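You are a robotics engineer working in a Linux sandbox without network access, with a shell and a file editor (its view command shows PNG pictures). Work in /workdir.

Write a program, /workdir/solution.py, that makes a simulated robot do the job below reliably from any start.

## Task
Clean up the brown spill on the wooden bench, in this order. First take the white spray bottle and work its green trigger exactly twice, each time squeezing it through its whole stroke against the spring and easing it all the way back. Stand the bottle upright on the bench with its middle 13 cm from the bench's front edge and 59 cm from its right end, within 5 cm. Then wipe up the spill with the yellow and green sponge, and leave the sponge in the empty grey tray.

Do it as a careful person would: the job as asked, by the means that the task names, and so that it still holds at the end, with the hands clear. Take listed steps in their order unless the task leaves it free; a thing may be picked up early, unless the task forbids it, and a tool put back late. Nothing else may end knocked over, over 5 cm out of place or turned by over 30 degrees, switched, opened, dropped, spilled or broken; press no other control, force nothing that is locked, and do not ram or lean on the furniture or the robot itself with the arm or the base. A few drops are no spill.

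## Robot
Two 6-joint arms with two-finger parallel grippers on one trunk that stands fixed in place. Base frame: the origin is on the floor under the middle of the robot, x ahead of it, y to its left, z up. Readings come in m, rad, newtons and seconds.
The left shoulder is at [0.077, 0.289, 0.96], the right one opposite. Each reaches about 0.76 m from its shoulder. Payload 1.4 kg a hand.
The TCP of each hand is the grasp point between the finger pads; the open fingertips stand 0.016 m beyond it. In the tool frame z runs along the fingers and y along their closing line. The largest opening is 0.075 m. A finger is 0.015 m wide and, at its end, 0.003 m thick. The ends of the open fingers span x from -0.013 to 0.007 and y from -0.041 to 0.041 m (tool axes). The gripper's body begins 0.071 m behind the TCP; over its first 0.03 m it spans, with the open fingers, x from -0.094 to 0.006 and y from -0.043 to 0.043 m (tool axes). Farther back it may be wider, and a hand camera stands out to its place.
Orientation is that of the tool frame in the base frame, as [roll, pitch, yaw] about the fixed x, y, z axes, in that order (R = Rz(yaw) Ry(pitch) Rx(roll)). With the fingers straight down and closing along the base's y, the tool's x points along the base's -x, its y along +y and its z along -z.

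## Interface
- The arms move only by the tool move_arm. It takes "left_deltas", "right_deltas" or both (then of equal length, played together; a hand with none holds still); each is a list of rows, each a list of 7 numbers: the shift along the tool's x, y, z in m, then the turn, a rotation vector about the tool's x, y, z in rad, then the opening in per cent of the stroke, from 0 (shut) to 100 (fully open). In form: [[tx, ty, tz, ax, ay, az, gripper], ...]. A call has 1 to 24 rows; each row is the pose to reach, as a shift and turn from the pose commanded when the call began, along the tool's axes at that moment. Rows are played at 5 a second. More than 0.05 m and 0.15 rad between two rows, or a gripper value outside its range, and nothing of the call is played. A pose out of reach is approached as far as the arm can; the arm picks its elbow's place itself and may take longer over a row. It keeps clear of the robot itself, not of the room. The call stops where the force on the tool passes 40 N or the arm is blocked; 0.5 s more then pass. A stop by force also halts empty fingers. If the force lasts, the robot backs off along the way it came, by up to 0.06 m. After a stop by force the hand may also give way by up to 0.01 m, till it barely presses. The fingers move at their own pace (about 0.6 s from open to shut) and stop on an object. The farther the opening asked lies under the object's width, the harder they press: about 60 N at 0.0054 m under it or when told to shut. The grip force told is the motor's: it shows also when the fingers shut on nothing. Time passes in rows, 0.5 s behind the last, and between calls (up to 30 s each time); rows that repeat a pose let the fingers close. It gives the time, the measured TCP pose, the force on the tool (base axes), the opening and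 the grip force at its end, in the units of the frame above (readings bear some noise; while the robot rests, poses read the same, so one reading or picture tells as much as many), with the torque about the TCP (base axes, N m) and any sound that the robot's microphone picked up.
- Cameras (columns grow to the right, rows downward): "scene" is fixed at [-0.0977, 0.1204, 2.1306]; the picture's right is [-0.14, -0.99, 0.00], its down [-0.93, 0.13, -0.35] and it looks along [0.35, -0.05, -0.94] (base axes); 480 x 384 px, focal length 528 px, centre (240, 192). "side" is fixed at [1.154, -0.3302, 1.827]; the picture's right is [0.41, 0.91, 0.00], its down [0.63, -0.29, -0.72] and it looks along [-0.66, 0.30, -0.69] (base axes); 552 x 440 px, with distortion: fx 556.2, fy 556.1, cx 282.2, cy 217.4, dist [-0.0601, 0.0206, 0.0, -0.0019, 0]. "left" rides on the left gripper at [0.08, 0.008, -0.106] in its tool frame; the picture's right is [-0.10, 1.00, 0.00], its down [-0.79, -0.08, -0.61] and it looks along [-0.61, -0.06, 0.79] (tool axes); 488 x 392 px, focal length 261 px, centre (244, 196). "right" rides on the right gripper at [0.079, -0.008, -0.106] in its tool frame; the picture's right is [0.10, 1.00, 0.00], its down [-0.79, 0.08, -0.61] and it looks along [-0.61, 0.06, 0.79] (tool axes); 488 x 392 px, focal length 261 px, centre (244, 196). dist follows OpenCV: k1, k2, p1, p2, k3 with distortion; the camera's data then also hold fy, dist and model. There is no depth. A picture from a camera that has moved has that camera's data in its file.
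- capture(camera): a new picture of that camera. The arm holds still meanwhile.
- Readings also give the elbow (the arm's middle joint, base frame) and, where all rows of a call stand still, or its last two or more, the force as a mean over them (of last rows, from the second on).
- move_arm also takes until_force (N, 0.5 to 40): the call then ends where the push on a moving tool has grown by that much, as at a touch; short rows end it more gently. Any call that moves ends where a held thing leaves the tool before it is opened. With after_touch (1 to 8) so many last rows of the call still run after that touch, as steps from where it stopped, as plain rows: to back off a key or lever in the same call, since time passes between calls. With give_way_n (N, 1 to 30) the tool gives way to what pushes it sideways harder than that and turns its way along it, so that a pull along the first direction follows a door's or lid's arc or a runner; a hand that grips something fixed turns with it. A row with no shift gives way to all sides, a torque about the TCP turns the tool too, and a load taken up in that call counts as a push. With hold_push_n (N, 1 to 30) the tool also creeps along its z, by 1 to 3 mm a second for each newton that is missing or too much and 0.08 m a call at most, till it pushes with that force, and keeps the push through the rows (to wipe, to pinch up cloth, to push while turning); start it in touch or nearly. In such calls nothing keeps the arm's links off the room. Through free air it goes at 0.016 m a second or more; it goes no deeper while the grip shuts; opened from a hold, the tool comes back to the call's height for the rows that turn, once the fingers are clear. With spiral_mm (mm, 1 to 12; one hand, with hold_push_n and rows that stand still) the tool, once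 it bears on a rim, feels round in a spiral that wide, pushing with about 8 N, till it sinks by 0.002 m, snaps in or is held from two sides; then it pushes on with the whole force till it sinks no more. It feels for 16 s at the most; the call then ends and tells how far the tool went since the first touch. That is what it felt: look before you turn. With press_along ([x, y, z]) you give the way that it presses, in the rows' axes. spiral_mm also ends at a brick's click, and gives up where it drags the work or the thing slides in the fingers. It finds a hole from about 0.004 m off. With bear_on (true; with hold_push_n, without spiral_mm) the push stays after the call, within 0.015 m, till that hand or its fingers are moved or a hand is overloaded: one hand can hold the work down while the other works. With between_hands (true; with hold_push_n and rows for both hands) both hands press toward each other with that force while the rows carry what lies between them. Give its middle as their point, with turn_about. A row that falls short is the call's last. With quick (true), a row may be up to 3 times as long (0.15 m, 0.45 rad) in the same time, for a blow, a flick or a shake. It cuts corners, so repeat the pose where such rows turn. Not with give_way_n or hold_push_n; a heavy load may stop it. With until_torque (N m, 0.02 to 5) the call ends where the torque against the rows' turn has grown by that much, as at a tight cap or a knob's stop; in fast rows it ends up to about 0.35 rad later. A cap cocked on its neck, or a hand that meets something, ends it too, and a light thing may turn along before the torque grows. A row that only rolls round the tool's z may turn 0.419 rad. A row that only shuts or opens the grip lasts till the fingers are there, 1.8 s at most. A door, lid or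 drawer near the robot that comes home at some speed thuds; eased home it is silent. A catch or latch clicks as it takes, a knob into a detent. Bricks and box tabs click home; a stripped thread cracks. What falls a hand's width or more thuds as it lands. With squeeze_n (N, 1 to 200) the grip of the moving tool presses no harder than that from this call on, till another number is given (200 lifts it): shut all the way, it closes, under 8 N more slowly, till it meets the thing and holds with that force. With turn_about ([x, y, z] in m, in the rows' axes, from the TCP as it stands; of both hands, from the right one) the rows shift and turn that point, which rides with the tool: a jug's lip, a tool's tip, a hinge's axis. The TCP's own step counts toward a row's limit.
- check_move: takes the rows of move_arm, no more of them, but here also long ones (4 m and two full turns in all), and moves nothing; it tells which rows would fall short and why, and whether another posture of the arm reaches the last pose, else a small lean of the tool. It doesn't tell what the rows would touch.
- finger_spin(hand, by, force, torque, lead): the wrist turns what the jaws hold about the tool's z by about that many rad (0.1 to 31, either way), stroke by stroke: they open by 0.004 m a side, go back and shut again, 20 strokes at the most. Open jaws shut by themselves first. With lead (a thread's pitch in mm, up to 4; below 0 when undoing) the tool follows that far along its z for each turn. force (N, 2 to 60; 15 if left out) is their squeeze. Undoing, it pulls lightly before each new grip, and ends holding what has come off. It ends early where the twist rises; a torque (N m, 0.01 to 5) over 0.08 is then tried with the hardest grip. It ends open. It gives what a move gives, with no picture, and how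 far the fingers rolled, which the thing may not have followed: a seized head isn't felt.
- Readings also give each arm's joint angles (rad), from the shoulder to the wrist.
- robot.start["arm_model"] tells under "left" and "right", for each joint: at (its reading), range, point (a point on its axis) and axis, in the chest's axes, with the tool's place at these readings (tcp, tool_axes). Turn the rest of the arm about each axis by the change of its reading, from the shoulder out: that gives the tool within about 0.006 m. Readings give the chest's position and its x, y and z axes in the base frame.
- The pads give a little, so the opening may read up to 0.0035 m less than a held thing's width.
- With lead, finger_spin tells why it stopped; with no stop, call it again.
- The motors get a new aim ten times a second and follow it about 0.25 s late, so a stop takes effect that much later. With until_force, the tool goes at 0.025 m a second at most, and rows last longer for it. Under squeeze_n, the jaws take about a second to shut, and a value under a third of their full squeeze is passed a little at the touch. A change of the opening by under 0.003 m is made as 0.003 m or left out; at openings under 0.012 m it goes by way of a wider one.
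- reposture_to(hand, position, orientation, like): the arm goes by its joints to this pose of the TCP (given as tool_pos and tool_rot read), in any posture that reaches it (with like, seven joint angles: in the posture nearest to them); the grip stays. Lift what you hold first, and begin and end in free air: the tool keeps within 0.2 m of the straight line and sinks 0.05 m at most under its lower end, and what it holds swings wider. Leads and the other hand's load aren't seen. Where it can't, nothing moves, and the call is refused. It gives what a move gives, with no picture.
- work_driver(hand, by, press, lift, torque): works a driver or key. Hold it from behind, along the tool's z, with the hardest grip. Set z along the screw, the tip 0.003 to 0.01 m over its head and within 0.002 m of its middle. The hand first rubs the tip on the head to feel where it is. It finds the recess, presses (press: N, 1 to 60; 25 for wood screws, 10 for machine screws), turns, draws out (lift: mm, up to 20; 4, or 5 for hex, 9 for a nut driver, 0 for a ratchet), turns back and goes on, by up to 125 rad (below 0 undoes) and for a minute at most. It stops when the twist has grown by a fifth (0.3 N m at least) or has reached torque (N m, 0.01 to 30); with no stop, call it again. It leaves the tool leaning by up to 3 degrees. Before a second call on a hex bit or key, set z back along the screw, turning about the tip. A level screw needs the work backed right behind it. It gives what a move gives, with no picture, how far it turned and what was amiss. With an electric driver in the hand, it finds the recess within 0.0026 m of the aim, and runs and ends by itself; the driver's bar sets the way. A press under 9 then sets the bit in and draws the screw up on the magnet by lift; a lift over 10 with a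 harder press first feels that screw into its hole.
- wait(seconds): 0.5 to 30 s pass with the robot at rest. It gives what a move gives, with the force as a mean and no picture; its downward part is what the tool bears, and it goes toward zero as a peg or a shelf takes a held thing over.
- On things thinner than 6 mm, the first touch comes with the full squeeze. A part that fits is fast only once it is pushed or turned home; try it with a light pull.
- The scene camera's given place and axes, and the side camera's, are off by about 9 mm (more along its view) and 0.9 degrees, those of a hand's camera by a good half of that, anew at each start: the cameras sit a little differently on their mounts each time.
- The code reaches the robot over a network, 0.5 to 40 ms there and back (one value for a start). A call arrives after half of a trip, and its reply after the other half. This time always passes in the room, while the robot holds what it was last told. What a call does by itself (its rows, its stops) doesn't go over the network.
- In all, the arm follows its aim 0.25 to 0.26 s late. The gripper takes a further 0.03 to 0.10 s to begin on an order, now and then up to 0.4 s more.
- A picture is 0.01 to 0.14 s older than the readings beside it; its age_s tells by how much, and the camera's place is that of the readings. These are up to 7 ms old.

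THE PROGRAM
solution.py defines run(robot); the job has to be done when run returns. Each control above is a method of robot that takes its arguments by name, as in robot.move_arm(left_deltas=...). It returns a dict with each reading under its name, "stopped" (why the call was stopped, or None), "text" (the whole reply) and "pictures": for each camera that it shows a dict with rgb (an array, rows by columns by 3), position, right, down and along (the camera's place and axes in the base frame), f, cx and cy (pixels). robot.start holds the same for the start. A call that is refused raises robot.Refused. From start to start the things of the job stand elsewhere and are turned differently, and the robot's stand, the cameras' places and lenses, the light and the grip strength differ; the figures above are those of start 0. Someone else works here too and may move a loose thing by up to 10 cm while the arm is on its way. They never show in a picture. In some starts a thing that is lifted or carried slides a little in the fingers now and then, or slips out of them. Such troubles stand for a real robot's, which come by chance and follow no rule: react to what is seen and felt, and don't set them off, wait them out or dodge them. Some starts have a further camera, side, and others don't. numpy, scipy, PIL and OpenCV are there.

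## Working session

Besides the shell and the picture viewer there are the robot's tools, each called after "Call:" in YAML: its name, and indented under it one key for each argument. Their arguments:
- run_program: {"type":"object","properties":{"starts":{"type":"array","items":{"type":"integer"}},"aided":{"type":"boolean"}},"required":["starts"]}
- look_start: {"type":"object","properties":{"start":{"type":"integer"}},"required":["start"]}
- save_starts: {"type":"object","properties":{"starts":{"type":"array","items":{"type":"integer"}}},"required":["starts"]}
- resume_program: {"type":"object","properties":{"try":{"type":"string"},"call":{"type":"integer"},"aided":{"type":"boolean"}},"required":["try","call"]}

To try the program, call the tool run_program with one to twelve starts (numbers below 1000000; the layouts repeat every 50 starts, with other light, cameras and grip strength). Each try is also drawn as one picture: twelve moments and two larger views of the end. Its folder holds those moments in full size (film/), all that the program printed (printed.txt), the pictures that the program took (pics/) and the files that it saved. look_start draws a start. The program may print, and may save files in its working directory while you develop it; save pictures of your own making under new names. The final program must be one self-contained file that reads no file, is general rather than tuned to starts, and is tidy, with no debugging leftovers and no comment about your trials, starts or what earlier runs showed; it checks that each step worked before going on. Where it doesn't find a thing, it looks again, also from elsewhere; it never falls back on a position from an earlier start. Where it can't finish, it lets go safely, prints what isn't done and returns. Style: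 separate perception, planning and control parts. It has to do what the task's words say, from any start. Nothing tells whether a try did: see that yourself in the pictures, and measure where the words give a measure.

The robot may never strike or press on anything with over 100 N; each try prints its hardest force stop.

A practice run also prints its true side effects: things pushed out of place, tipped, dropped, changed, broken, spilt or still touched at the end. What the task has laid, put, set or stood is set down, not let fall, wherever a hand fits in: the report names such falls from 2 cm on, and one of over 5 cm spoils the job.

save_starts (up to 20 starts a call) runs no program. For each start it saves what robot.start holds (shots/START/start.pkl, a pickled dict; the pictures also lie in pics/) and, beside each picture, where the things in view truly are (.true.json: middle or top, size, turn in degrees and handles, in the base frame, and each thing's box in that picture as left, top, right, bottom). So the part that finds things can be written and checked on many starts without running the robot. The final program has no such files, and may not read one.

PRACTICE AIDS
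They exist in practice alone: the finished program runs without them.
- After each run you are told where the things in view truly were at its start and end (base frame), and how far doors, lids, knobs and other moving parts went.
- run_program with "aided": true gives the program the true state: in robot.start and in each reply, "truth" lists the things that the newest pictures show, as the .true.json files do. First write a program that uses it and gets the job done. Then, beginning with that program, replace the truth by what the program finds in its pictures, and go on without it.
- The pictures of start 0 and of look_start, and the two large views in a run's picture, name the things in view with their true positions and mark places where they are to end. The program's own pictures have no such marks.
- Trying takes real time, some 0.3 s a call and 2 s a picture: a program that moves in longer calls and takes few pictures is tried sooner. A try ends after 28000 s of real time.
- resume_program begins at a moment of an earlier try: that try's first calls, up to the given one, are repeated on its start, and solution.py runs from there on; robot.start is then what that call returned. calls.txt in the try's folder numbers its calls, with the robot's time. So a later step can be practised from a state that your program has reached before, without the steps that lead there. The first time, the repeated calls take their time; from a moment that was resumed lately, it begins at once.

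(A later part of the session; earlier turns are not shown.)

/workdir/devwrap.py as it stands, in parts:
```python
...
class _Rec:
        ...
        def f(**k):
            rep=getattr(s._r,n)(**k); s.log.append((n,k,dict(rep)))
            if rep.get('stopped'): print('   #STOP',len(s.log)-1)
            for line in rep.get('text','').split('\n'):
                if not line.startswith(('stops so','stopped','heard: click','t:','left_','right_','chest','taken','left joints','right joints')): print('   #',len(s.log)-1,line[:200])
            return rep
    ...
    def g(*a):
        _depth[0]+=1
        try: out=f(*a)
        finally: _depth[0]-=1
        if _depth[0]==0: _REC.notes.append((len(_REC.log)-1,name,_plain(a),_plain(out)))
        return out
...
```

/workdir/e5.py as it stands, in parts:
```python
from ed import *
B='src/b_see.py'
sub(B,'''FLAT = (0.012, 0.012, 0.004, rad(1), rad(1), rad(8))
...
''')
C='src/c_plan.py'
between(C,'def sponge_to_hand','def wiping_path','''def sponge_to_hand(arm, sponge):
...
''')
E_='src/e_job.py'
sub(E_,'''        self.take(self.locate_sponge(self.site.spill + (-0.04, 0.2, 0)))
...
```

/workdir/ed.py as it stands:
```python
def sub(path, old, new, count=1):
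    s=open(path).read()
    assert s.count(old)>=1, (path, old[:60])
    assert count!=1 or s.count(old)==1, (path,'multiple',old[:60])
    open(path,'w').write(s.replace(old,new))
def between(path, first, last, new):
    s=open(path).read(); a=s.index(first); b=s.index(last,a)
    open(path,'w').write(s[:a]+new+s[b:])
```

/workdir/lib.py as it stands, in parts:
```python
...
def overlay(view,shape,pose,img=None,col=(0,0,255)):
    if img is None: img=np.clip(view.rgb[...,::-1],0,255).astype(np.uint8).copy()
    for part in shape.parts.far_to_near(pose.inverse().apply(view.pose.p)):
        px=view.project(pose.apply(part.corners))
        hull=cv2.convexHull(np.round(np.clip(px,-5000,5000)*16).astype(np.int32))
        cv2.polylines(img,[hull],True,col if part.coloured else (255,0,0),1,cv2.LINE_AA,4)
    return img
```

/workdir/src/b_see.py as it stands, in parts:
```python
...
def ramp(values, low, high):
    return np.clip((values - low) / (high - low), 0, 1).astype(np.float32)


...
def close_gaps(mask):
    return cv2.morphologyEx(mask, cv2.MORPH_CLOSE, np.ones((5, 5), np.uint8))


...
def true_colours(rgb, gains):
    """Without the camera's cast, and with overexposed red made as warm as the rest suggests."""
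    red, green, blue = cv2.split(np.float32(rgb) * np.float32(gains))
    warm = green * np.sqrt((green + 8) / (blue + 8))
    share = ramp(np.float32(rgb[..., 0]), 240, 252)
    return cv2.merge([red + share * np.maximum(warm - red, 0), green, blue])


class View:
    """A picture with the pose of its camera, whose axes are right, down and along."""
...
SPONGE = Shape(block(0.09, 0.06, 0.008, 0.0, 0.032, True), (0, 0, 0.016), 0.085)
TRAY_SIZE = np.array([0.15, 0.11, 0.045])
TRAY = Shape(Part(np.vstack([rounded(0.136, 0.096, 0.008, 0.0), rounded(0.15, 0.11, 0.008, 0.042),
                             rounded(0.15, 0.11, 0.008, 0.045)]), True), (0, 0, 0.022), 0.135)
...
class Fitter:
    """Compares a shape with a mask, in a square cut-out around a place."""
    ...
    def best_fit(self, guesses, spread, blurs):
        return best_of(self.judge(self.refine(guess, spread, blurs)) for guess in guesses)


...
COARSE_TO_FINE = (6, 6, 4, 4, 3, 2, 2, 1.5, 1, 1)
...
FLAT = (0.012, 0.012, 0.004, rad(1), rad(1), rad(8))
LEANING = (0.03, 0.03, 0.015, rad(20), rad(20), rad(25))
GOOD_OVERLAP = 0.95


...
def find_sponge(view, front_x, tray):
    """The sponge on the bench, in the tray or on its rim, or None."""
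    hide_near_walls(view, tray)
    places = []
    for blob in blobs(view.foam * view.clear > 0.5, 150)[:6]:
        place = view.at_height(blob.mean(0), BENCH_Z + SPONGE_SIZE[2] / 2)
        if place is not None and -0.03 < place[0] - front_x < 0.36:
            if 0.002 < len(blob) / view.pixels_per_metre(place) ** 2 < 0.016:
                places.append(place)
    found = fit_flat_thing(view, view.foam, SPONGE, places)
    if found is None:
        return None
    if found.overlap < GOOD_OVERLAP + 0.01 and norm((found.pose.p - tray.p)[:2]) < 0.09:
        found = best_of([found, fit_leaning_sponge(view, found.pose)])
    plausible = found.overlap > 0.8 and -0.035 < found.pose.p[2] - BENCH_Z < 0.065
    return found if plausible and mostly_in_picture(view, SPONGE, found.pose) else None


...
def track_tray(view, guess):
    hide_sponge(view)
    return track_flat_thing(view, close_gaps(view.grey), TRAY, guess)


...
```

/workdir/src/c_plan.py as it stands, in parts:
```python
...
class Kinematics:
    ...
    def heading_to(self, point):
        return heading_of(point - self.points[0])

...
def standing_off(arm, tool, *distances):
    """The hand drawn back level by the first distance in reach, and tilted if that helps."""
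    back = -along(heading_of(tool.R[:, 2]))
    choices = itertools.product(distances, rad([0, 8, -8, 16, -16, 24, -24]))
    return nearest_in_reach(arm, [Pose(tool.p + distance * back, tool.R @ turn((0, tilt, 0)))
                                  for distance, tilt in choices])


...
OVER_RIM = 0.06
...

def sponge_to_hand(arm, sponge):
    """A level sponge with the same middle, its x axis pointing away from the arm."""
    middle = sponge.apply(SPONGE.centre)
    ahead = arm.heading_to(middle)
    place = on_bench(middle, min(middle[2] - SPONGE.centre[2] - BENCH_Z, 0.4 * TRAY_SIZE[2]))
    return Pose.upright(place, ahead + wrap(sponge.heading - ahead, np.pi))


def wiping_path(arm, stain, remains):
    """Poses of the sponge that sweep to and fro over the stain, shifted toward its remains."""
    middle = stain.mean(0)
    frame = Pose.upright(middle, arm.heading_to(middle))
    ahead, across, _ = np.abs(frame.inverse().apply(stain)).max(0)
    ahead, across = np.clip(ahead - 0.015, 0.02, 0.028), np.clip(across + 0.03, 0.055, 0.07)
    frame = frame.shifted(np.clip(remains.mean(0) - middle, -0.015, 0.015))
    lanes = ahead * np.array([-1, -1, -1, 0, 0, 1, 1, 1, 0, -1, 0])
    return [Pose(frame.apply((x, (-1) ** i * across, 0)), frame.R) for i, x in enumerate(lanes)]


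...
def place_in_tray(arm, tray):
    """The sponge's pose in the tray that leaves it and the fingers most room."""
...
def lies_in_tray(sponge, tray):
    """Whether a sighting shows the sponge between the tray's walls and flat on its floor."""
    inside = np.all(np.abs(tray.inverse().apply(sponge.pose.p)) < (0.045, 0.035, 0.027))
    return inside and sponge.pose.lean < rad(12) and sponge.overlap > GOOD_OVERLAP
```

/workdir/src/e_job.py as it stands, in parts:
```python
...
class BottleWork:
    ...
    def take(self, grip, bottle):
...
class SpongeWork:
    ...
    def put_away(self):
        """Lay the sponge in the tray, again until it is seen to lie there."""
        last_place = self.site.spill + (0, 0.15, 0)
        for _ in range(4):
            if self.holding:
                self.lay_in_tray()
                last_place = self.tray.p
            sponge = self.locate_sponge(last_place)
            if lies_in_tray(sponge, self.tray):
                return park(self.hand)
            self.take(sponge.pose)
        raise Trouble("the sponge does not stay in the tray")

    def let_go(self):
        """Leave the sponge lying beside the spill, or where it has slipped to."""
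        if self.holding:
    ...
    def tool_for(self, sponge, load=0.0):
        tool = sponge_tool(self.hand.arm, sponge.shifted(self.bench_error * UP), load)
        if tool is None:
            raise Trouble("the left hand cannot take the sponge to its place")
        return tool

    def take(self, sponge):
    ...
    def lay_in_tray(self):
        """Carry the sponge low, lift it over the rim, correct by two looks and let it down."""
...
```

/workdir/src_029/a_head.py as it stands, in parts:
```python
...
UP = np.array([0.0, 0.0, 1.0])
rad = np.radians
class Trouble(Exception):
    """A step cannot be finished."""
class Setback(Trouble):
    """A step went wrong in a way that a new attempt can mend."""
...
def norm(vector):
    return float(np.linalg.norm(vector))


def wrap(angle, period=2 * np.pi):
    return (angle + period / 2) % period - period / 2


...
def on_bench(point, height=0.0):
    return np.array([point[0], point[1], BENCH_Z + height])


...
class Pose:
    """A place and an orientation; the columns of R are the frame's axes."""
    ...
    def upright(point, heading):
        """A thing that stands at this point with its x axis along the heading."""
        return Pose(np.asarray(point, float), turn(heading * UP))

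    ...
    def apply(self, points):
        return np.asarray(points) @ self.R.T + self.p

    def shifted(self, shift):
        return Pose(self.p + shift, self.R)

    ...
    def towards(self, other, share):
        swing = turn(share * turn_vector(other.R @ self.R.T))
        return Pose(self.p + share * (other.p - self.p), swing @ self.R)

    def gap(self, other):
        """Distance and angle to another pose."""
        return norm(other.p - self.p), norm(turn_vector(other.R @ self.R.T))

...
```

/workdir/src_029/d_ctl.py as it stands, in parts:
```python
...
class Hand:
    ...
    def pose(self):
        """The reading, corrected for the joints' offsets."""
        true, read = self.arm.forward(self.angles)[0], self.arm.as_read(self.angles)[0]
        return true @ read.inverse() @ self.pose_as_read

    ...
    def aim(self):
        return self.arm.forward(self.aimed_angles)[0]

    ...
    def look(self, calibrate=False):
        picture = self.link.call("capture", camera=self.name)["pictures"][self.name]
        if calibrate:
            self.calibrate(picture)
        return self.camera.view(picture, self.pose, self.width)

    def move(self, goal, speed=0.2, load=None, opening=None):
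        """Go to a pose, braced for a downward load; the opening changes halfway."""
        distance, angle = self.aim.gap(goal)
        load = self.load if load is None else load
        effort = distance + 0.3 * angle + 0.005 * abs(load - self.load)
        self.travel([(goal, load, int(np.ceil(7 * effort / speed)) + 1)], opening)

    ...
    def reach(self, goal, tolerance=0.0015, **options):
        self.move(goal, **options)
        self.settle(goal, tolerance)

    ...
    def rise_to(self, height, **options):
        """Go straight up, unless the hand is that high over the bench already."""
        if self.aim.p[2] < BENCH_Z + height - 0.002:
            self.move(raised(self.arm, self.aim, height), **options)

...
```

```bash
cd /workdir; python nv.py runs/030_start44 v/a.png 5 0.65 189 260 ; python nv.py runs/030_start49 v/b.png 5 0.65 193 260;  python nv.py runs/030_start41 v/c.png 5 0.65 185 
```

```text
198 find_tray [0.501 0.317 0.736] h=66 lean=1.3 o=0.97 e=103.5 err [ 3.  0. -6.]
200 find_tray [0.503 0.317 0.738] h=67 lean=0.8 o=0.96 e=114.5 err [ 5. -0. -4.]
202 find_sponge [0.519 0.351 0.77 ] h=65 lean=34.3 o=0.95 e=65.2 err [-11.   0.   6.]
204 find_sponge [0.528 0.35  0.769] h=69 lean=37.5 o=0.97 e=71.1 err [-2. -1.  5.]
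207 track_sponge [0.534 0.344 0.774] h=68 lean=37.5 o=0.94 e=63.9 err [ 4. -7. 10.]
210 track_sponge [0.534 0.344 0.773] h=69 lean=37.4 o=0.96 e=59.7 err [ 4. -7.  9.]
220 track_tray None
230 find_tray [0.496 0.096 0.735] h=-31 lean=2.6 o=0.89 e=87.2 err [12. -3. -7.]
232 find_tray [0.488 0.095 0.742] h=-31 lean=1.2 o=0.94 e=123.0 err [ 4. -4.  0.]
234 find_sponge [0.494 0.076 0.783] h=-32 lean=9.6 o=0.96 e=71.3 err [-16.  14.  20.]
236 find_sponge [0.499 0.069 0.783] h=-33 lean=5.2 o=0.96 e=73.2 err [-11.   7.  20.]
239 track_sponge [0.495 0.074 0.78 ] h=-32 lean=5.7 o=0.86 e=49.3 err [-15.  12.  17.]
242 track_sponge None
248 find_tray [0.49  0.102 0.737] h=-29 lean=1.7 o=0.95 e=100.5 err [ 6.  3. -5.]
250 find_tray [0.489 0.098 0.742] h=-30 lean=0.9 o=0.94 e=120.9 err [ 5. -1. -0.]
252 find_sponge [0.495 0.076 0.783] h=-32 lean=9.4 o=0.96 e=71.3 err [-15.  14.  20.]
254 find_sponge [0.499 0.069 0.783] h=-33 lean=4.8 o=0.96 e=73.3 err [-11.   7.  20.]
257 track_sponge [0.493 0.072 0.78 ] h=-32 lean=5.3 o=0.86 e=49.5 err [-17.  10.  17.]
260 track_sponge None
202 find_tray [0.529 0.454 0.743] h=-51 lean=0.6 o=0.96 e=96.1 err [ 3. -5.  1.]
204 find_tray [0.535 0.453 0.748] h=-51 lean=1.0 o=0.93 e=101.9 err [ 9. -6.  6.]
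206 find_sponge [0.506 0.488 0.762] h=136 lean=38.3 o=0.94 e=52.6 err [ 6. -6. -2.]
208 find_sponge [0.505 0.488 0.772] h=133 lean=39.1 o=0.88 e=45.3 err [ 5. -6.  8.]
211 track_sponge [0.51  0.49  0.775] h=131 lean=39.2 o=0.93 e=28.0 err [10. -4. 11.]
215 track_sponge [0.512 0.488 0.776] h=130 lean=39.1 o=0.91 e=30.0 err [12. -6. 12.]
223 find_tray [0.539 0.432 0.743] h=-48 lean=1.1 o=0.94 e=91.8 err [ 2. -5.  1.]
225 find_tray [0.547 0.431 0.746] h=-49 lean=1.7 o=0.95 e=95.1 err [10. -6.  4.]
227 find_sponge None
229 find_sponge [0.508 0.456 0.756] h=46 lean=37.4 o=0.96 e=36.3 err [  2. -13.  -9.]
231 find_sponge [0.513 0.466 0.769] h=137 lean=37.8 o=0.92 e=45.3 err [ 7. -3.  4.]
234 track_sponge [0.521 0.459 0.771] h=135 lean=37.9 o=0.93 e=25.1 err [ 15. -10.   6.]
238 track_sponge None
244 find_tray [0.539 0.434 0.742] h=-48 lean=0.8 o=0.96 e=92.5 err [ 2. -3.  0.]
246 find_tray [0.545 0.432 0.748] h=-48 lean=1.1 o=0.93 e=94.3 err [ 8. -5.  6.]
248 find_sponge None
250 find_sponge [0.51  0.461 0.757] h=45 lean=34.6 o=0.96 e=38.3 err [ 4. -8. -8.]
252 find_sponge [0.511 0.464 0.771] h=139 lean=38.5 o=0.90 e=42.6 err [ 5. -5.  6.]
255 track_sponge [0.514 0.463 0.773] h=137 lean=38.5 o=0.94 e=27.5 err [ 8. -6.  8.]
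258 track_sponge None
194 find_tray [0.459 0.387 0.743] h=-75 lean=0.3 o=0.98 e=139.2 err [-2.  3.  1.]
196 find_tray [0.46  0.386 0.741] h=-76 lean=0.3 o=0.98 e=149.5 err [-1.  2. -1.]
198 find_sponge [0.453 0.448 0.788] h=11 lean=1.4 o=0.96 e=70.3 err [-7.  1.  7.]
200 find_sponge [0.452 0.45  0.789] h=13 lean=2.6 o=0.96 e=76.7 err [-8.  3.  8.]
203 track_sponge [0.45  0.45  0.786] h=12 lean=2.8 o=0.96 e=49.7 err [-10.   3.   5.]
206 track_sponge [0.452 0.45  0.784] h=12 lean=3.0 o=0.96 e=43.1 err [-8.  3.  3.]
213 track_tray [0.459 0.387 0.742] h=-76 lean=0.0 o=0.97 e=123.9 err [-2.  3.  0.]
216 track_tray [0.458 0.39  0.741] h=-76 lean=0.1 o=0.99 e=164.6 err [-3.  6. -1.]
228 find_tray [0.459 0.388 0.742] h=-76 lean=0.4 o=0.97 e=116.9 err [-2.  4. -0.]
230 find_tray [0.459 0.387 0.741] h=-76 lean=0.4 o=0.97 e=115.9 err [-2.  3. -1.]
232 find_sponge [0.432 0.385 0.766] h=-167 lean=35.1 o=0.89 e=24.2 err [-16.   1.   6.]
234 find_sponge [0.435 0.386 0.766] h=10 lean=32.3 o=0.92 e=31.6 err [-13.   2.   6.]
237 track_sponge [0.435 0.388 0.765] h=15 lean=32.3 o=0.98 e=26.5 err [-13.   4.   5.]
239 track_sponge [0.434 0.387 0.764] h=18 lean=32.2 o=0.98 e=28.2 err [-14.   3.   4.]
246 track_tray [0.459 0.386 0.742] h=-76 lean=0.0 o=0.98 e=139.5 err [-2.  2.  0.]
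249 track_tray [0.459 0.389 0.741] h=-76 lean=0.1 o=0.99 e=166.3 err [-2.  5. -1.]
261 find_tray [0.459 0.388 0.742] h=-76 lean=0.2 o=0.97 e=113.3 err [-2.  4.  0.]
263 find_tray [0.46  0.387 0.741] h=-76 lean=0.4 o=0.97 e=116.9 err [-1.  3. -1.]
265 find_sponge [0.445 0.386 0.763] h=8 lean=25.6 o=0.94 e=30.7 err [-13.   2.   5.]
267 find_sponge [0.446 0.386 0.766] h=7 lean=25.5 o=0.97 e=38.1 err [-12.   2.   8.]
270 track_sponge [0.437 0.387 0.762] h=8 lean=25.8 o=0.91 e=26.4 err [-21.   3.   4.]
273 track_sponge [0.446 0.387 0.763] h=10 lean=25.8 o=0.98 e=25.5 err [-12.   3.   5.]
```

View /workdir/v/a.png

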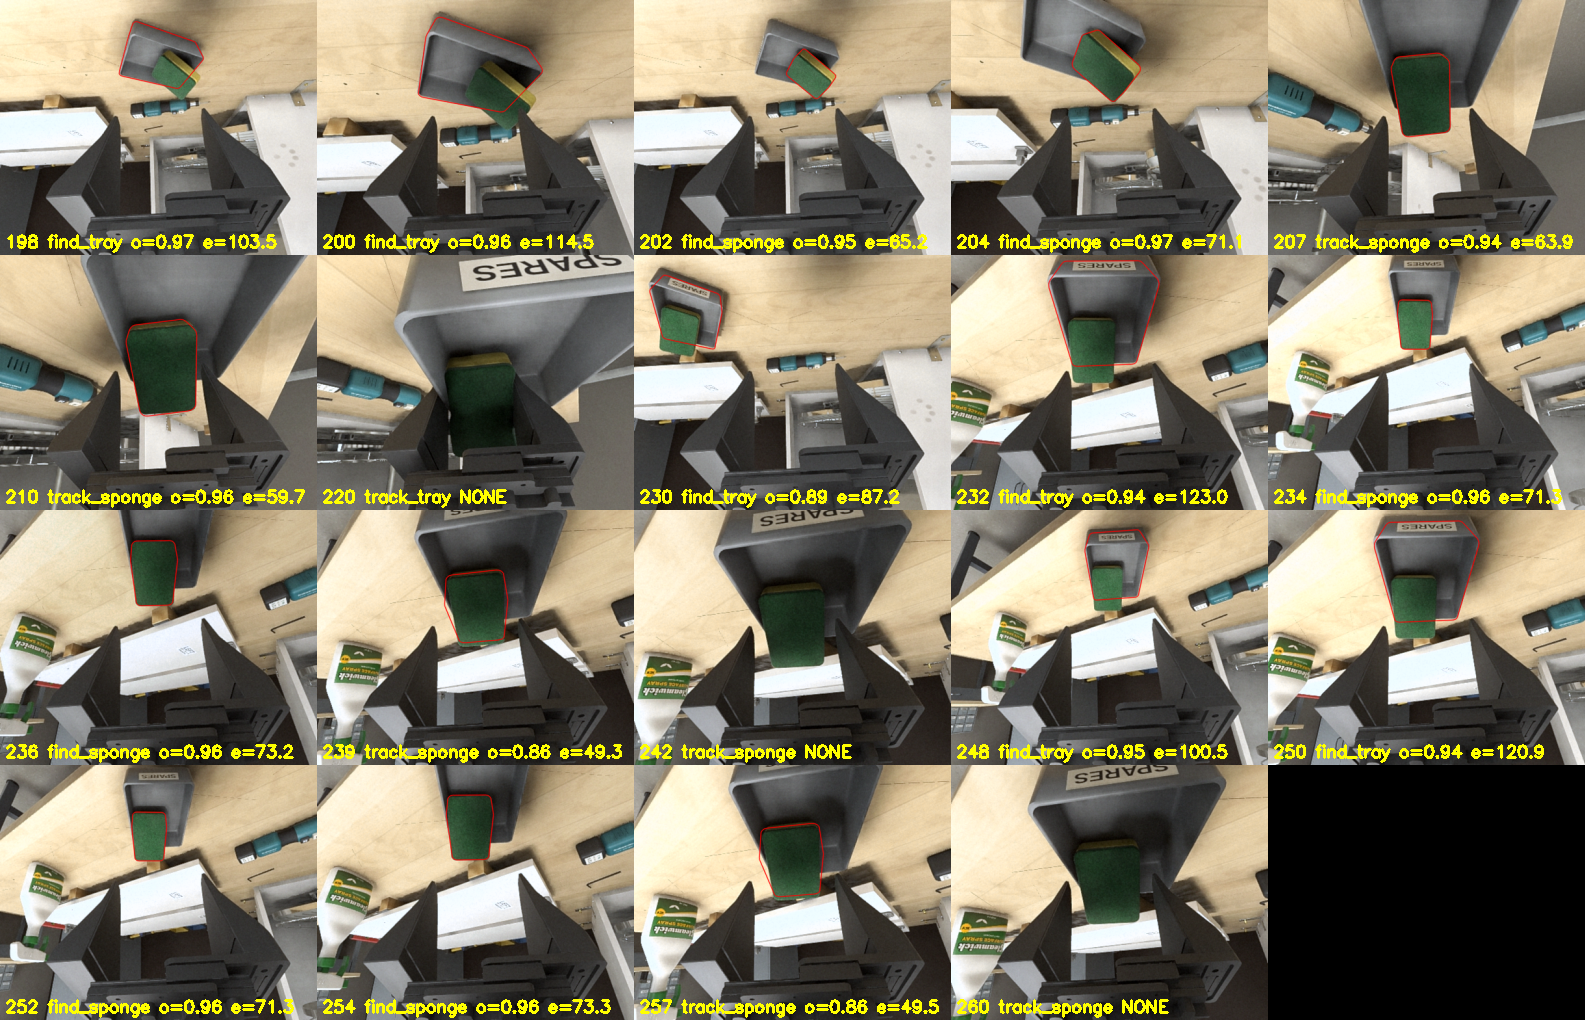

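```bash
cd /workdir; cat > e6.py <<'E'
from ed import *
B='src/b_see.py'; C='src/c_plan.py'; J='src/e_job.py'
sub(B,'''GOOD_OVERLAP = 0.95
''','')
sub(B,'found.overlap < GOOD_OVERLAP + 0.01 and','found.overlap < 0.97 and')
between(C,'def sponge_to_hand','def wiping_path','''def leans(sponge):
    return sponge.lean > rad(12)


def sponge_to_hand(arm, sponge):
    """A level stand-in for the sponge, its x axis pointing away from the arm.

    One that leans on the tray is taken by its upper end, so that the fingers stay over the rim.
    """
    ahead, place = arm.heading_to(sponge.p), sponge.p
    if leans(sponge):
        place = on_bench(sponge.apply((0.05 * sponge.R[2, 0], 0, SPONGE.centre[2])), TRAY_SIZE[2])
    return Pose.upright(place, ahead + wrap(sponge.heading - ahead, np.pi))


''')
sub(C,'''sponge.pose.lean < rad(12) and sponge.overlap > GOOD_OVERLAP''','''not leans(sponge.pose) and sponge.overlap > 0.95''')
sub(J,'''            self.take(sponge.pose)
        raise Trouble("the sponge does not stay''','''            self.take(sponge.pose)
            if leans(sponge.pose):
                self.hand.rise_to(0.13, speed=0.1)
                raise Setback("the sponge was leaning on the tray")
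        raise Trouble("the sponge does not stay''')
E
python e6.py; ./fbuild.sh "('rim',)"
```

```text
(no output)
```

Call:
run_program:
  starts: [49,17,36,41,43,44,1,4]
  aided: true

```text
start 49: the program ran to its end; ended at 473 s after 263 calls; force stops 0; side effects: none; picture: runs/031_start49/film.png
truly, at the start (base frame, m): spray bottle trigger middle [0.522, -0.073, 0.945], turned to -0.0 degrees (shut 0.0, open 20.0); spray bottle middle [0.51, -0.108, 0.855], turned -110.0 degrees; bench front strip top [0.5, 0.1, 0.72], turned -90.0 degrees; sponge middle [0.489, 0.221, 0.736]; fittings tray middle [0.526, 0.459, 0.742], turned -141.0 degrees
truly, at the end (base frame, m): spray bottle trigger middle [0.532, -0.212, 0.945], turned to -0.0 degrees (shut 0.0, open 20.0); spray bottle middle [0.496, -0.212, 0.855], turned -180.0 degrees; bench front strip top [0.5, 0.1, 0.72], turned -90.0 degrees; sponge middle [0.534, 0.463, 0.756]; fittings tray middle [0.527, 0.459, 0.742], turned -141.0 degrees; screwdriver forward button middle [0.704, 0.48, 0.763], slid to -0.0 (shut 0.0, open 0.003); screwdriver bit holder middle [0.697, 0.53, 0.741], turned to 0.0 degrees (shut 0.0, open 360.0); screwdriver reverse button middle [0.707, 0.458, 0.763], slid to -0.0 (shut 0.0, open 0.003); cordless screwdriver middle [0.711, 0.436, 0.741], turned 8.0 degrees; screwdriver battery middle [0.721, 0.36, 0.741], turned 8.0 degrees
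truly, parts that move: spray bottle trigger turns from 0 (shut) to 20 (open) degrees: -0 at the start, -0 to 20 on the way, -0 at the end; screwdriver reverse button slides from 0 (shut) to 3 (open) mm: -0 at the start, -0 to -0 on the way, -0 at the end; screwdriver forward button slides from 0 (shut) to 3 (open) mm: -0 at the start, -0 to -0 on the way, -0 at the end; screwdriver bit holder turns from 0 (shut) to 360 (open) degrees: 0 at the start, 0 to 0 on the way, 0 at the end
Setback: the tray is not where it was.
   FAULT rim at 142
   rim (0, 0.04, 0)
Setback: the sponge is not where it was.
Setback: the sponge is not where it was.
Setback: the sponge is not where it was.
Setback: the sponge is not where it was.
Setback: the sponge is not where it was.
Setback: the sponge is not where it was.
Setback: the sponge is not where it was.
Giving up: there were too many setbacks. Not done: leaving the sponge in the tray.

start 17: the program ran to its end; ended at 289 s after 163 calls; force stops 0; side effects: none; picture: runs/031_start17/film.png
truly, at the start (base frame, m): spray bottle trigger middle [0.471, -0.161, 0.945], turned to -0.0 degrees (shut 0.0, open 20.0); spray bottle middle [0.435, -0.153, 0.855], turned 167.0 degrees; bench front strip top [0.5, 0.05, 0.72], turned -90.0 degrees; sponge middle [0.522, 0.162, 0.736]; fittings tray middle [0.486, 0.298, 0.742], turned 174.0 degrees
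truly, at the end (base frame, m): spray bottle trigger middle [0.513, -0.263, 0.945], turned to -0.0 degrees (shut 0.0, open 20.0); spray bottle middle [0.476, -0.258, 0.855], turned 171.0 degrees; bench front strip top [0.5, 0.05, 0.72], turned -90.0 degrees; sponge middle [0.473, 0.301, 0.74]; fittings tray middle [0.474, 0.299, 0.742], turned 174.0 degrees
truly, parts that move: spray bottle trigger turns from 0 (shut) to 20 (open) degrees: -0 at the start, -0 to 20 on the way, -0 at the end; screwdriver reverse button slides from 0 (shut) to 3 (open) mm: -0 at the start, -0 to -0 on the way, -0 at the end; screwdriver forward button slides from 0 (shut) to 3 (open) mm: -0 at the start, -0 to -0 on the way, -0 at the end; screwdriver bit holder turns from 0 (shut) to 360 (open) degrees: 0 at the start, 0 to 0 on the way, 0 at the end
   FAULT rim at 111
   rim (0, 0.06, 0)
The job is done.

start 36: the program ran to its end; ended at 337 s after 189 calls; force stops 0; side effects: none; picture: runs/031_start36/film.png
truly, at the start (base frame, m): spray bottle trigger middle [0.545, -0.195, 0.945], turned to -0.0 degrees (shut 0.0, open 20.0); spray bottle middle [0.508, -0.201, 0.855], turned -171.0 degrees; bench front strip top [0.5, 0.0, 0.72], turned -90.0 degrees; sponge middle [0.458, 0.097, 0.736]; fittings tray middle [0.512, 0.261, 0.742], turned 167.0 degrees
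truly, at the end (base frame, m): spray bottle trigger middle [0.521, -0.326, 0.945], turned to -0.0 degrees (shut 0.0, open 20.0); spray bottle middle [0.486, -0.314, 0.855], turned 161.0 degrees; bench front strip top [0.5, 0.0, 0.72], turned -90.0 degrees; sponge middle [0.497, 0.266, 0.74]; fittings tray middle [0.498, 0.264, 0.742], turned 166.0 degrees
truly, parts that move: spray bottle trigger turns from 0 (shut) to 20 (open) degrees: -0 at the start, -0 to 20 on the way, -0 at the end; screwdriver reverse button slides from 0 (shut) to 3 (open) mm: -0 at the start, -0 to -0 on the way, -0 at the end; screwdriver forward button slides from 0 (shut) to 3 (open) mm: -0 at the start, -0 to -0 on the way, -0 at the end; screwdriver bit holder turns from 0 (shut) to 360 (open) degrees: 0 at the start, 0 to 0 on the way, 0 at the end
   FAULT rim at 113
   rim (-0.03, 0, 0)
Setback: the sponge was leaning on the tray.
The job is done.

start 41: the program ran to its end; ended at 302 s after 165 calls; force stops 0; side effects: none; picture: runs/031_start41/film.png
truly, at the start (base frame, m): spray bottle trigger middle [0.444, -0.104, 0.945], turned to -0.0 degrees (shut 0.0, open 20.0); spray bottle middle [0.412, -0.086, 0.855], turned 151.0 degrees; bench front strip top [0.45, 0.1, 0.72], turned -90.0 degrees; sponge middle [0.398, 0.223, 0.736]; fittings tray middle [0.46, 0.384, 0.742], turned -166.0 degrees; screwdriver battery middle [0.671, 0.36, 0.741], turned 8.0 degrees
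truly, at the end (base frame, m): spray bottle trigger middle [0.465, -0.202, 0.945], turned to -0.0 degrees (shut 0.0, open 20.0); spray bottle middle [0.429, -0.202, 0.855], turned -180.0 degrees; bench front strip top [0.45, 0.1, 0.72], turned -90.0 degrees; sponge middle [0.455, 0.387, 0.74]; fittings tray middle [0.457, 0.383, 0.742], turned -165.0 degrees
truly, parts that move: spray bottle trigger turns from 0 (shut) to 20 (open) degrees: -0 at the start, -0 to 20 on the way, -0 at the end; screwdriver reverse button slides from 0 (shut) to 3 (open) mm: -0 at the start, -0 to -0 on the way, -0 at the end; screwdriver forward button slides from 0 (shut) to 3 (open) mm: -0 at the start, -0 to -0 on the way, -0 at the end; screwdriver bit holder turns from 0 (shut) to 360 (open) degrees: 0 at the start, 0 to 0 on the way, 0 at the end
   FAULT rim at 108
   rim (-0.03, 0, 0)
Setback: the sponge is not in the hand.
   #STOP 152
Setback: stopped in row 3 (left hand): the held thing left the tool.
The job is done.

start 43: the program ran to its end; ended at 482 s after 286 calls; force stops 0; side effects: none; picture: runs/031_start43/film.png
truly, at the start (base frame, m): spray bottle trigger middle [0.588, -0.067, 0.945], turned to -0.0 degrees (shut 0.0, open 20.0); spray bottle middle [0.568, -0.098, 0.855], turned -123.0 degrees; bench front strip top [0.5, 0.1, 0.72], turned -90.0 degrees; sponge middle [0.452, 0.184, 0.736]; fittings tray middle [0.516, 0.435, 0.742], turned -76.0 degrees
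truly, at the end (base frame, m): spray bottle trigger middle [0.525, -0.195, 0.945], turned to -0.0 degrees (shut 0.0, open 20.0); spray bottle middle [0.489, -0.202, 0.855], turned -170.0 degrees; bench front strip top [0.5, 0.1, 0.72], turned -90.0 degrees; sponge middle [0.492, 0.166, 0.752]; fittings tray middle [0.517, 0.436, 0.742], turned -76.0 degrees; screwdriver battery middle [0.721, 0.36, 0.741], turned 8.0 degrees; padded batten middle [0.8, 0.095, 0.743], turned -91.0 degrees; cordless screwdriver middle [0.711, 0.436, 0.741], turned 8.0 degrees; screwdriver reverse button middle [0.707, 0.458, 0.763], slid to -0.0 (shut 0.0, open 0.003); screwdriver forward button middle [0.704, 0.48, 0.763], slid to -0.0 (shut 0.0, open 0.003); screwdriver bit holder middle [0.697, 0.53, 0.741], turned to 0.0 degrees (shut 0.0, open 360.0)
truly, parts that move: spray bottle trigger turns from 0 (shut) to 20 (open) degrees: -0 at the start, -0 to 20 on the way, -0 at the end; screwdriver reverse button slides from 0 (shut) to 3 (open) mm: -0 at the start, -0 to -0 on the way, -0 at the end; screwdriver forward button slides from 0 (shut) to 3 (open) mm: -0 at the start, -0 to -0 on the way, -0 at the end; screwdriver bit holder turns from 0 (shut) to 360 (open) degrees: 0 at the start, 0 to 0 on the way, 0 at the end
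   #STOP 29
Setback: stopped in row 6 (right hand): the held thing left the tool.
   FAULT rim at 130
   rim (0, 0.04, 0)
Setback: the sponge was leaning on the tray.
Setback: the sponge is not where it was.
Giving up: the sponge could not be seen clearly. Not done: leaving the sponge in the tray.

start 44: the program ran to its end; ended at 329 s after 182 calls; force stops 0; side effects: none; picture: runs/031_start44/film.png
truly, at the start (base frame, m): spray bottle trigger middle [0.433, -0.163, 0.945], turned to -0.0 degrees (shut 0.0, open 20.0); spray bottle middle [0.413, -0.194, 0.855], turned -122.0 degrees; bench front strip top [0.5, 0.0, 0.72], turned -90.0 degrees; sponge middle [0.482, 0.097, 0.736]; fittings tray middle [0.498, 0.317, 0.742], turned -25.0 degrees
truly, at the end (base frame, m): spray bottle trigger middle [0.532, -0.315, 0.945], turned to -0.0 degrees (shut 0.0, open 20.0); spray bottle middle [0.496, -0.309, 0.855], turned 170.0 degrees; bench front strip top [0.5, 0.0, 0.72], turned -90.0 degrees; sponge middle [0.498, 0.069, 0.752]; fittings tray middle [0.507, 0.316, 0.742], turned -30.0 degrees; screwdriver battery middle [0.721, 0.26, 0.741], turned 8.0 degrees; padded batten middle [0.8, -0.005, 0.743], turned -91.0 degrees; cordless screwdriver middle [0.711, 0.336, 0.741], turned 8.0 degrees; screwdriver reverse button middle [0.707, 0.358, 0.763], slid to -0.0 (shut 0.0, open 0.003); screwdriver forward button middle [0.704, 0.38, 0.763], slid to -0.0 (shut 0.0, open 0.003); screwdriver bit holder middle [0.697, 0.43, 0.741], turned to 0.0 degrees (shut 0.0, open 360.0)
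truly, parts that move: spray bottle trigger turns from 0 (shut) to 20 (open) degrees: -0 at the start, -0 to 20 on the way, -0 at the end; screwdriver reverse button slides from 0 (shut) to 3 (open) mm: -0 at the start, -0 to -0 on the way, -0 at the end; screwdriver forward button slides from 0 (shut) to 3 (open) mm: -0 at the start, -0 to -0 on the way, -0 at the end; screwdriver bit holder turns from 0 (shut) to 360 (open) degrees: 0 at the start, 0 to 0 on the way, 0 at the end
   FAULT rim at 111
   rim (0.045, 0, 0)
Setback: the sponge was leaning on the tray.
Giving up: the sponge could not be seen clearly. Not done: leaving the sponge in the tray.

start 1: the program ran to its end; ended at 335 s after 194 calls; force stops 0; side effects: none; picture: runs/031_start1/film.png
truly, at the start (base frame, m): spray bottle trigger middle [0.59, -0.19, 0.945], turned to -0.0 degrees (shut 0.0, open 20.0); spray bottle middle [0.563, -0.214, 0.855], turned -139.0 degrees; bench front strip top [0.5, 0.0, 0.72], turned -90.0 degrees; sponge middle [0.521, 0.062, 0.736]; fittings tray middle [0.528, 0.36, 0.742], turned 64.0 degrees
truly, at the end (base frame, m): spray bottle trigger middle [0.515, -0.314, 0.945], turned to -0.0 degrees (shut 0.0, open 20.0); spray bottle middle [0.479, -0.308, 0.855], turned 171.0 degrees; bench front strip top [0.5, 0.0, 0.72], turned -90.0 degrees; sponge middle [0.536, 0.357, 0.74]; fittings tray middle [0.533, 0.358, 0.742], turned 64.0 degrees
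truly, parts that move: spray bottle trigger turns from 0 (shut) to 20 (open) degrees: -0 at the start, -0 to 20 on the way, -0 at the end; screwdriver reverse button slides from 0 (shut) to 3 (open) mm: -0 at the start, -0 to -0 on the way, -0 at the end; screwdriver forward button slides from 0 (shut) to 3 (open) mm: -0 at the start, -0 to -0 on the way, -0 at the end; screwdriver bit holder turns from 0 (shut) to 360 (open) degrees: 0 at the start, 0 to 0 on the way, 0 at the end
   FAULT rim at 118
   rim (0.045, 0, 0)
Setback: the sponge was leaning on the tray.
The job is done.

start 4: the program ran to its end; ended at 339 s after 194 calls; force stops 0; side effects: none; picture: runs/031_start4/film.png
truly, at the start (base frame, m): spray bottle trigger middle [0.586, -0.101, 0.945], turned to -0.0 degrees (shut 0.0, open 20.0); spray bottle middle [0.554, -0.12, 0.855], turned -150.0 degrees; bench front strip top [0.5, 0.1, 0.72], turned -90.0 degrees; sponge middle [0.412, 0.192, 0.736]; fittings tray middle [0.538, 0.422, 0.742], turned -73.0 degrees
truly, at the end (base frame, m): spray bottle trigger middle [0.529, -0.212, 0.945], turned to -0.0 degrees (shut 0.0, open 20.0); spray bottle middle [0.492, -0.213, 0.855], turned -179.0 degrees; bench front strip top [0.5, 0.1, 0.72], turned -90.0 degrees; sponge middle [0.551, 0.426, 0.74]; fittings tray middle [0.542, 0.423, 0.742], turned -73.0 degrees
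truly, parts that move: spray bottle trigger turns from 0 (shut) to 20 (open) degrees: -0 at the start, -0 to 20 on the way, -0 at the end; screwdriver reverse button slides from 0 (shut) to 3 (open) mm: -0 at the start, -0 to -0 on the way, -0 at the end; screwdriver forward button slides from 0 (shut) to 3 (open) mm: -0 at the start, -0 to -0 on the way, -0 at the end; screwdriver bit holder turns from 0 (shut) to 360 (open) degrees: 0 at the start, 0 to 0 on the way, 0 at the end; lower left door holder turns from 0 (shut) to 19 (open) degrees: 18 at the start, 18 to 18 on the way, 18 at the end
   FAULT rim at 121
   rim (0.045, 0, 0)
Setback: the sponge was leaning on the tray.
The job is done.
```

```bash
cd /workdir; cat > t36.py <<'E'
from lib import *
def unview(v):
    V=View({'rgb':v[3],'f':v[5],'cx':v[6][0]+.5,'cy':v[6][1]+.5},Pose(v[1],v[2])); V.rgb=np.float32(v[3]); V.clear=v[4].astype(np.float32); return V
ims=[]
for run in sys.argv[1:]:
    notes=pickle.load(open(run+'/notes.pkl','rb')); log=pickle.load(open(run+'/log.pkl','rb'))
    for i,n,a,o in [x for x in notes if x[1]=='track_tray'][:2]:
        V=unview(a[0]); G=Pose(a[1][1],a[1][2]); t={x['name']:x for x in log[i][2].get('truth') or []}
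        mask=close_gaps(V.grey); fitter=Fitter(V,mask,TRAY,G.apply(TRAY.centre)); f=fitter.best_fit([G],FLAT,COARSE_TO_FINE)
        e=np.round(1000*(f.pose.apply(TRAY.centre)-t['fittings tray']['centre'])) if 'fittings tray' in t else None
        print(run,i,o is not None,'o %.3f'%f.overlap,'gap %.3f %.1f'%(f.pose.gap(G)[0],np.degrees(f.pose.gap(G)[1])),e)
        img=overlay(V,TRAY,f.pose); img[V.clear<0.5]//=2; img[...,1]=np.where(mask>0.5,img[...,1]//2,img[...,1]); ims.append(cv2.resize(img,None,fx=.8,fy=.8))
while len(ims)%4: ims.append(ims[0]*0)
cv2.imwrite('v/a.png',np.vstack([np.hstack(ims[i:i+4]) for i in range(0,len(ims),4)]))
E
python t36.py runs/031_*
```

```text
runs/031_start1 115 True o 0.931 gap 0.002 0.2 [ 1.  3. -1.]
runs/031_start1 118 True o 0.991 gap 0.004 1.2 [ 2. -1. -1.]
runs/031_start17 109 True o 0.928 gap 0.002 0.4 [-3.  1. -0.]
runs/031_start17 111 True o 0.968 gap 0.002 0.4 [-2. -0. -1.]
runs/031_start36 111 True o 0.882 gap 0.002 1.2 [ 4.  4. -1.]
runs/031_start36 113 True o 0.990 gap 0.003 3.0 [ 3.  1. -0.]
runs/031_start4 119 True o 0.913 gap 0.001 0.4 [ 2.  2. -1.]
runs/031_start4 121 True o 0.993 gap 0.002 0.6 [ 3.  2. -2.]
runs/031_start41 105 True o 0.928 gap 0.001 0.3 [-2.  5.  1.]
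runs/031_start41 108 True o 0.989 gap 0.001 1.4 [-2.  5. -0.]
runs/031_start43 126 True o 0.901 gap 0.002 0.9 [-0.  3. -2.]
runs/031_start43 130 True o 0.989 gap 0.004 1.3 [ 2.  1. -4.]
runs/031_start44 108 True o 0.922 gap 0.005 1.5 [5. 5. 1.]
runs/031_start44 111 True o 0.990 gap 0.003 0.1 [6. 2. 0.]
runs/031_start49 110 False o 0.808 gap 0.009 0.8 [16. -9.  3.]
runs/031_start49 139 True o 0.912 gap 0.008 0.8 [15. -9.  3.]
```

View /workdir/v/a.png

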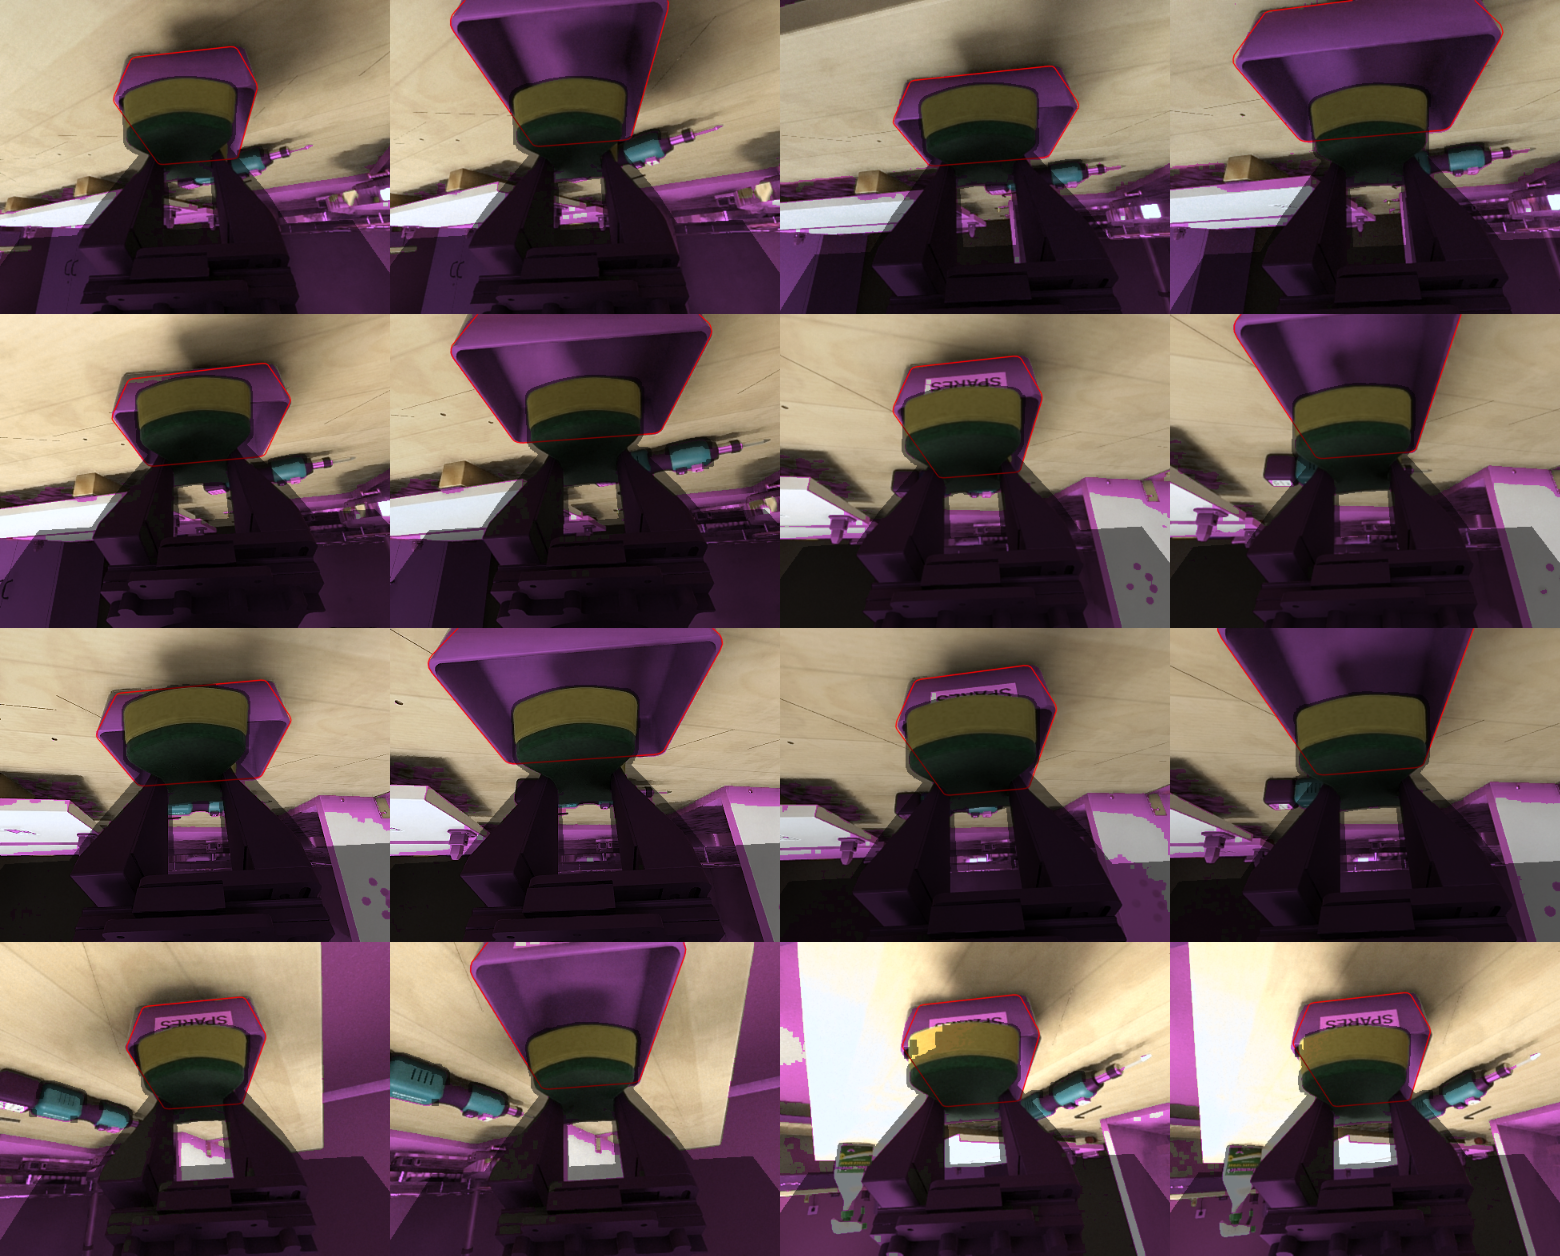

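```bash
cd /workdir; cat > t37.py <<'E'
from lib import *
import json
# G/B ratio of pixels whose red is overexposed, per run: histogram
for run in sorted(glob.glob('runs/031_*')+glob.glob('runs/028_*')):
    h=np.zeros(12)
    for f in sorted(glob.glob(run+'/pics/*left.png'))+sorted(glob.glob(run+'/pics/*right.png')):
        im=cv2.imread(f)[...,::-1].astype(np.float32); palm=im[-65:-10,150:330].mean((0,1)); g=palm.mean()/palm
        m=im[...,0]>248; r=(im[...,1]*g[1]+8)/(im[...,2]*g[2]+8)
        h+=np.histogram(r[m],np.arange(1,2.25,0.1))[0]
    print(run,h.astype(int))
E
python t37.py
```

```text
runs/028_start17 [  387 11877     0     1     1     0     0     0     0     0     0     0]
runs/028_start23 [  762 21670  2818     0     0     0     0     0     0     0     0     0]
runs/028_start35 [ 39864 192948 122505    207    469    232     14     80     14      1      1      6]
runs/028_start36 [ 8685 97829 89778    59     5    19     4     0     0     0     0     0]
runs/028_start39 [ 38440 140810 171070    115    173    347      6      5      1      0      0      0]
runs/028_start40 [  4009 103745   9517     14     10      5      0      0      0      0      1      1]
runs/028_start41 [1656 8803  124   21    0    0    0    0    0    0    0    0]
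runs/028_start43 [ 2053 17361  7714     2     0     1     0     0     0     0     0     0]
runs/028_start44 [123835 274124 219846    937   1593   1254     27     45      6      1      4      5]
runs/028_start45 [ 37273 117919     11      0      0      0      0      0      0      0      0      0]
runs/028_start47 [ 7771 44105 57021   239   910   686    21     6     0     0     0     0]
runs/028_start48 [12188 43077  3565     0     0     0     0     0     0     0     0     0]
runs/031_start1 [ 60145 189238  58348      4      6     11      5     14     35     90      2      0]
runs/031_start17 [ 504 9315   11    1    0    0    0    0    0    0    0    0]
runs/031_start36 [ 14415 216753 138971    127    387    175      6      0      0      0      0      0]
runs/031_start4 [ 14215 104033  54425     10      8      1      2      0      1      0      0      0]
runs/031_start41 [ 2218 29593   404     4     4     0     2     2     0     0     0     0]
runs/031_start43 [ 2834 44130  4512     1     1     3    34   134    34     0     0     0]
runs/031_start44 [247993 534539 334708   1896   2429   4379   2357   2386    894     91     16      8]
runs/031_start49 [ 884998  941319 1327805    9211   10274   10037    5323    4069    4990    2141     546     127]
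```

```bash
cd /workdir; cat > e7.py <<'E'
from ed import *
B='src/b_see.py'; C='src/c_plan.py'; J='src/e_job.py'
between(B,'def true_colours','class View','''def true_colours(rgb, gains):
    """Without the camera's cast; overexposed wood gets back the red that its warmth suggests."""
    red, green, blue = cv2.split(np.float32(rgb) * np.float32(gains))
    warmth = (green + 8) / (blue + 8)
    share = ramp(np.float32(rgb[..., 0]), 240, 252) * ramp(warmth, 1.75, 1.55)
    return cv2.merge([red + share * np.maximum(green * np.sqrt(warmth) - red, 0), green, blue])


''')
between(J,'    def lay_in_tray','        first, *others','''    def lay_in_tray(self):
        """Carry the sponge low, lift it to the rim, correct by a look and let it down."""
        hand = self.hand
        above = self.tool_for(place_in_tray(hand.arm, self.tray)).shifted(OVER_RIM * UP)
        before = standing_off(hand.arm, above, 0.04)
        halfway = hand.aim.towards(before, max(1 - 0.16 / norm(before.p - hand.aim.p), 0.0))
        hand.move(Pose(np.append(halfway.p[:2], before.p[2]), halfway.R), speed=0.15)
        hand.reach(before, tolerance=0.003, speed=0.15)
        seen = track_tray(hand.look(), self.tray)
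        if seen is None:
            raise Setback("the tray is not where it was")
        self.tray = Pose.upright(on_bench(seen.pose.p), seen.pose.heading)
''')
E
python e7.py; ./build.sh
```

```text
(no output)
```

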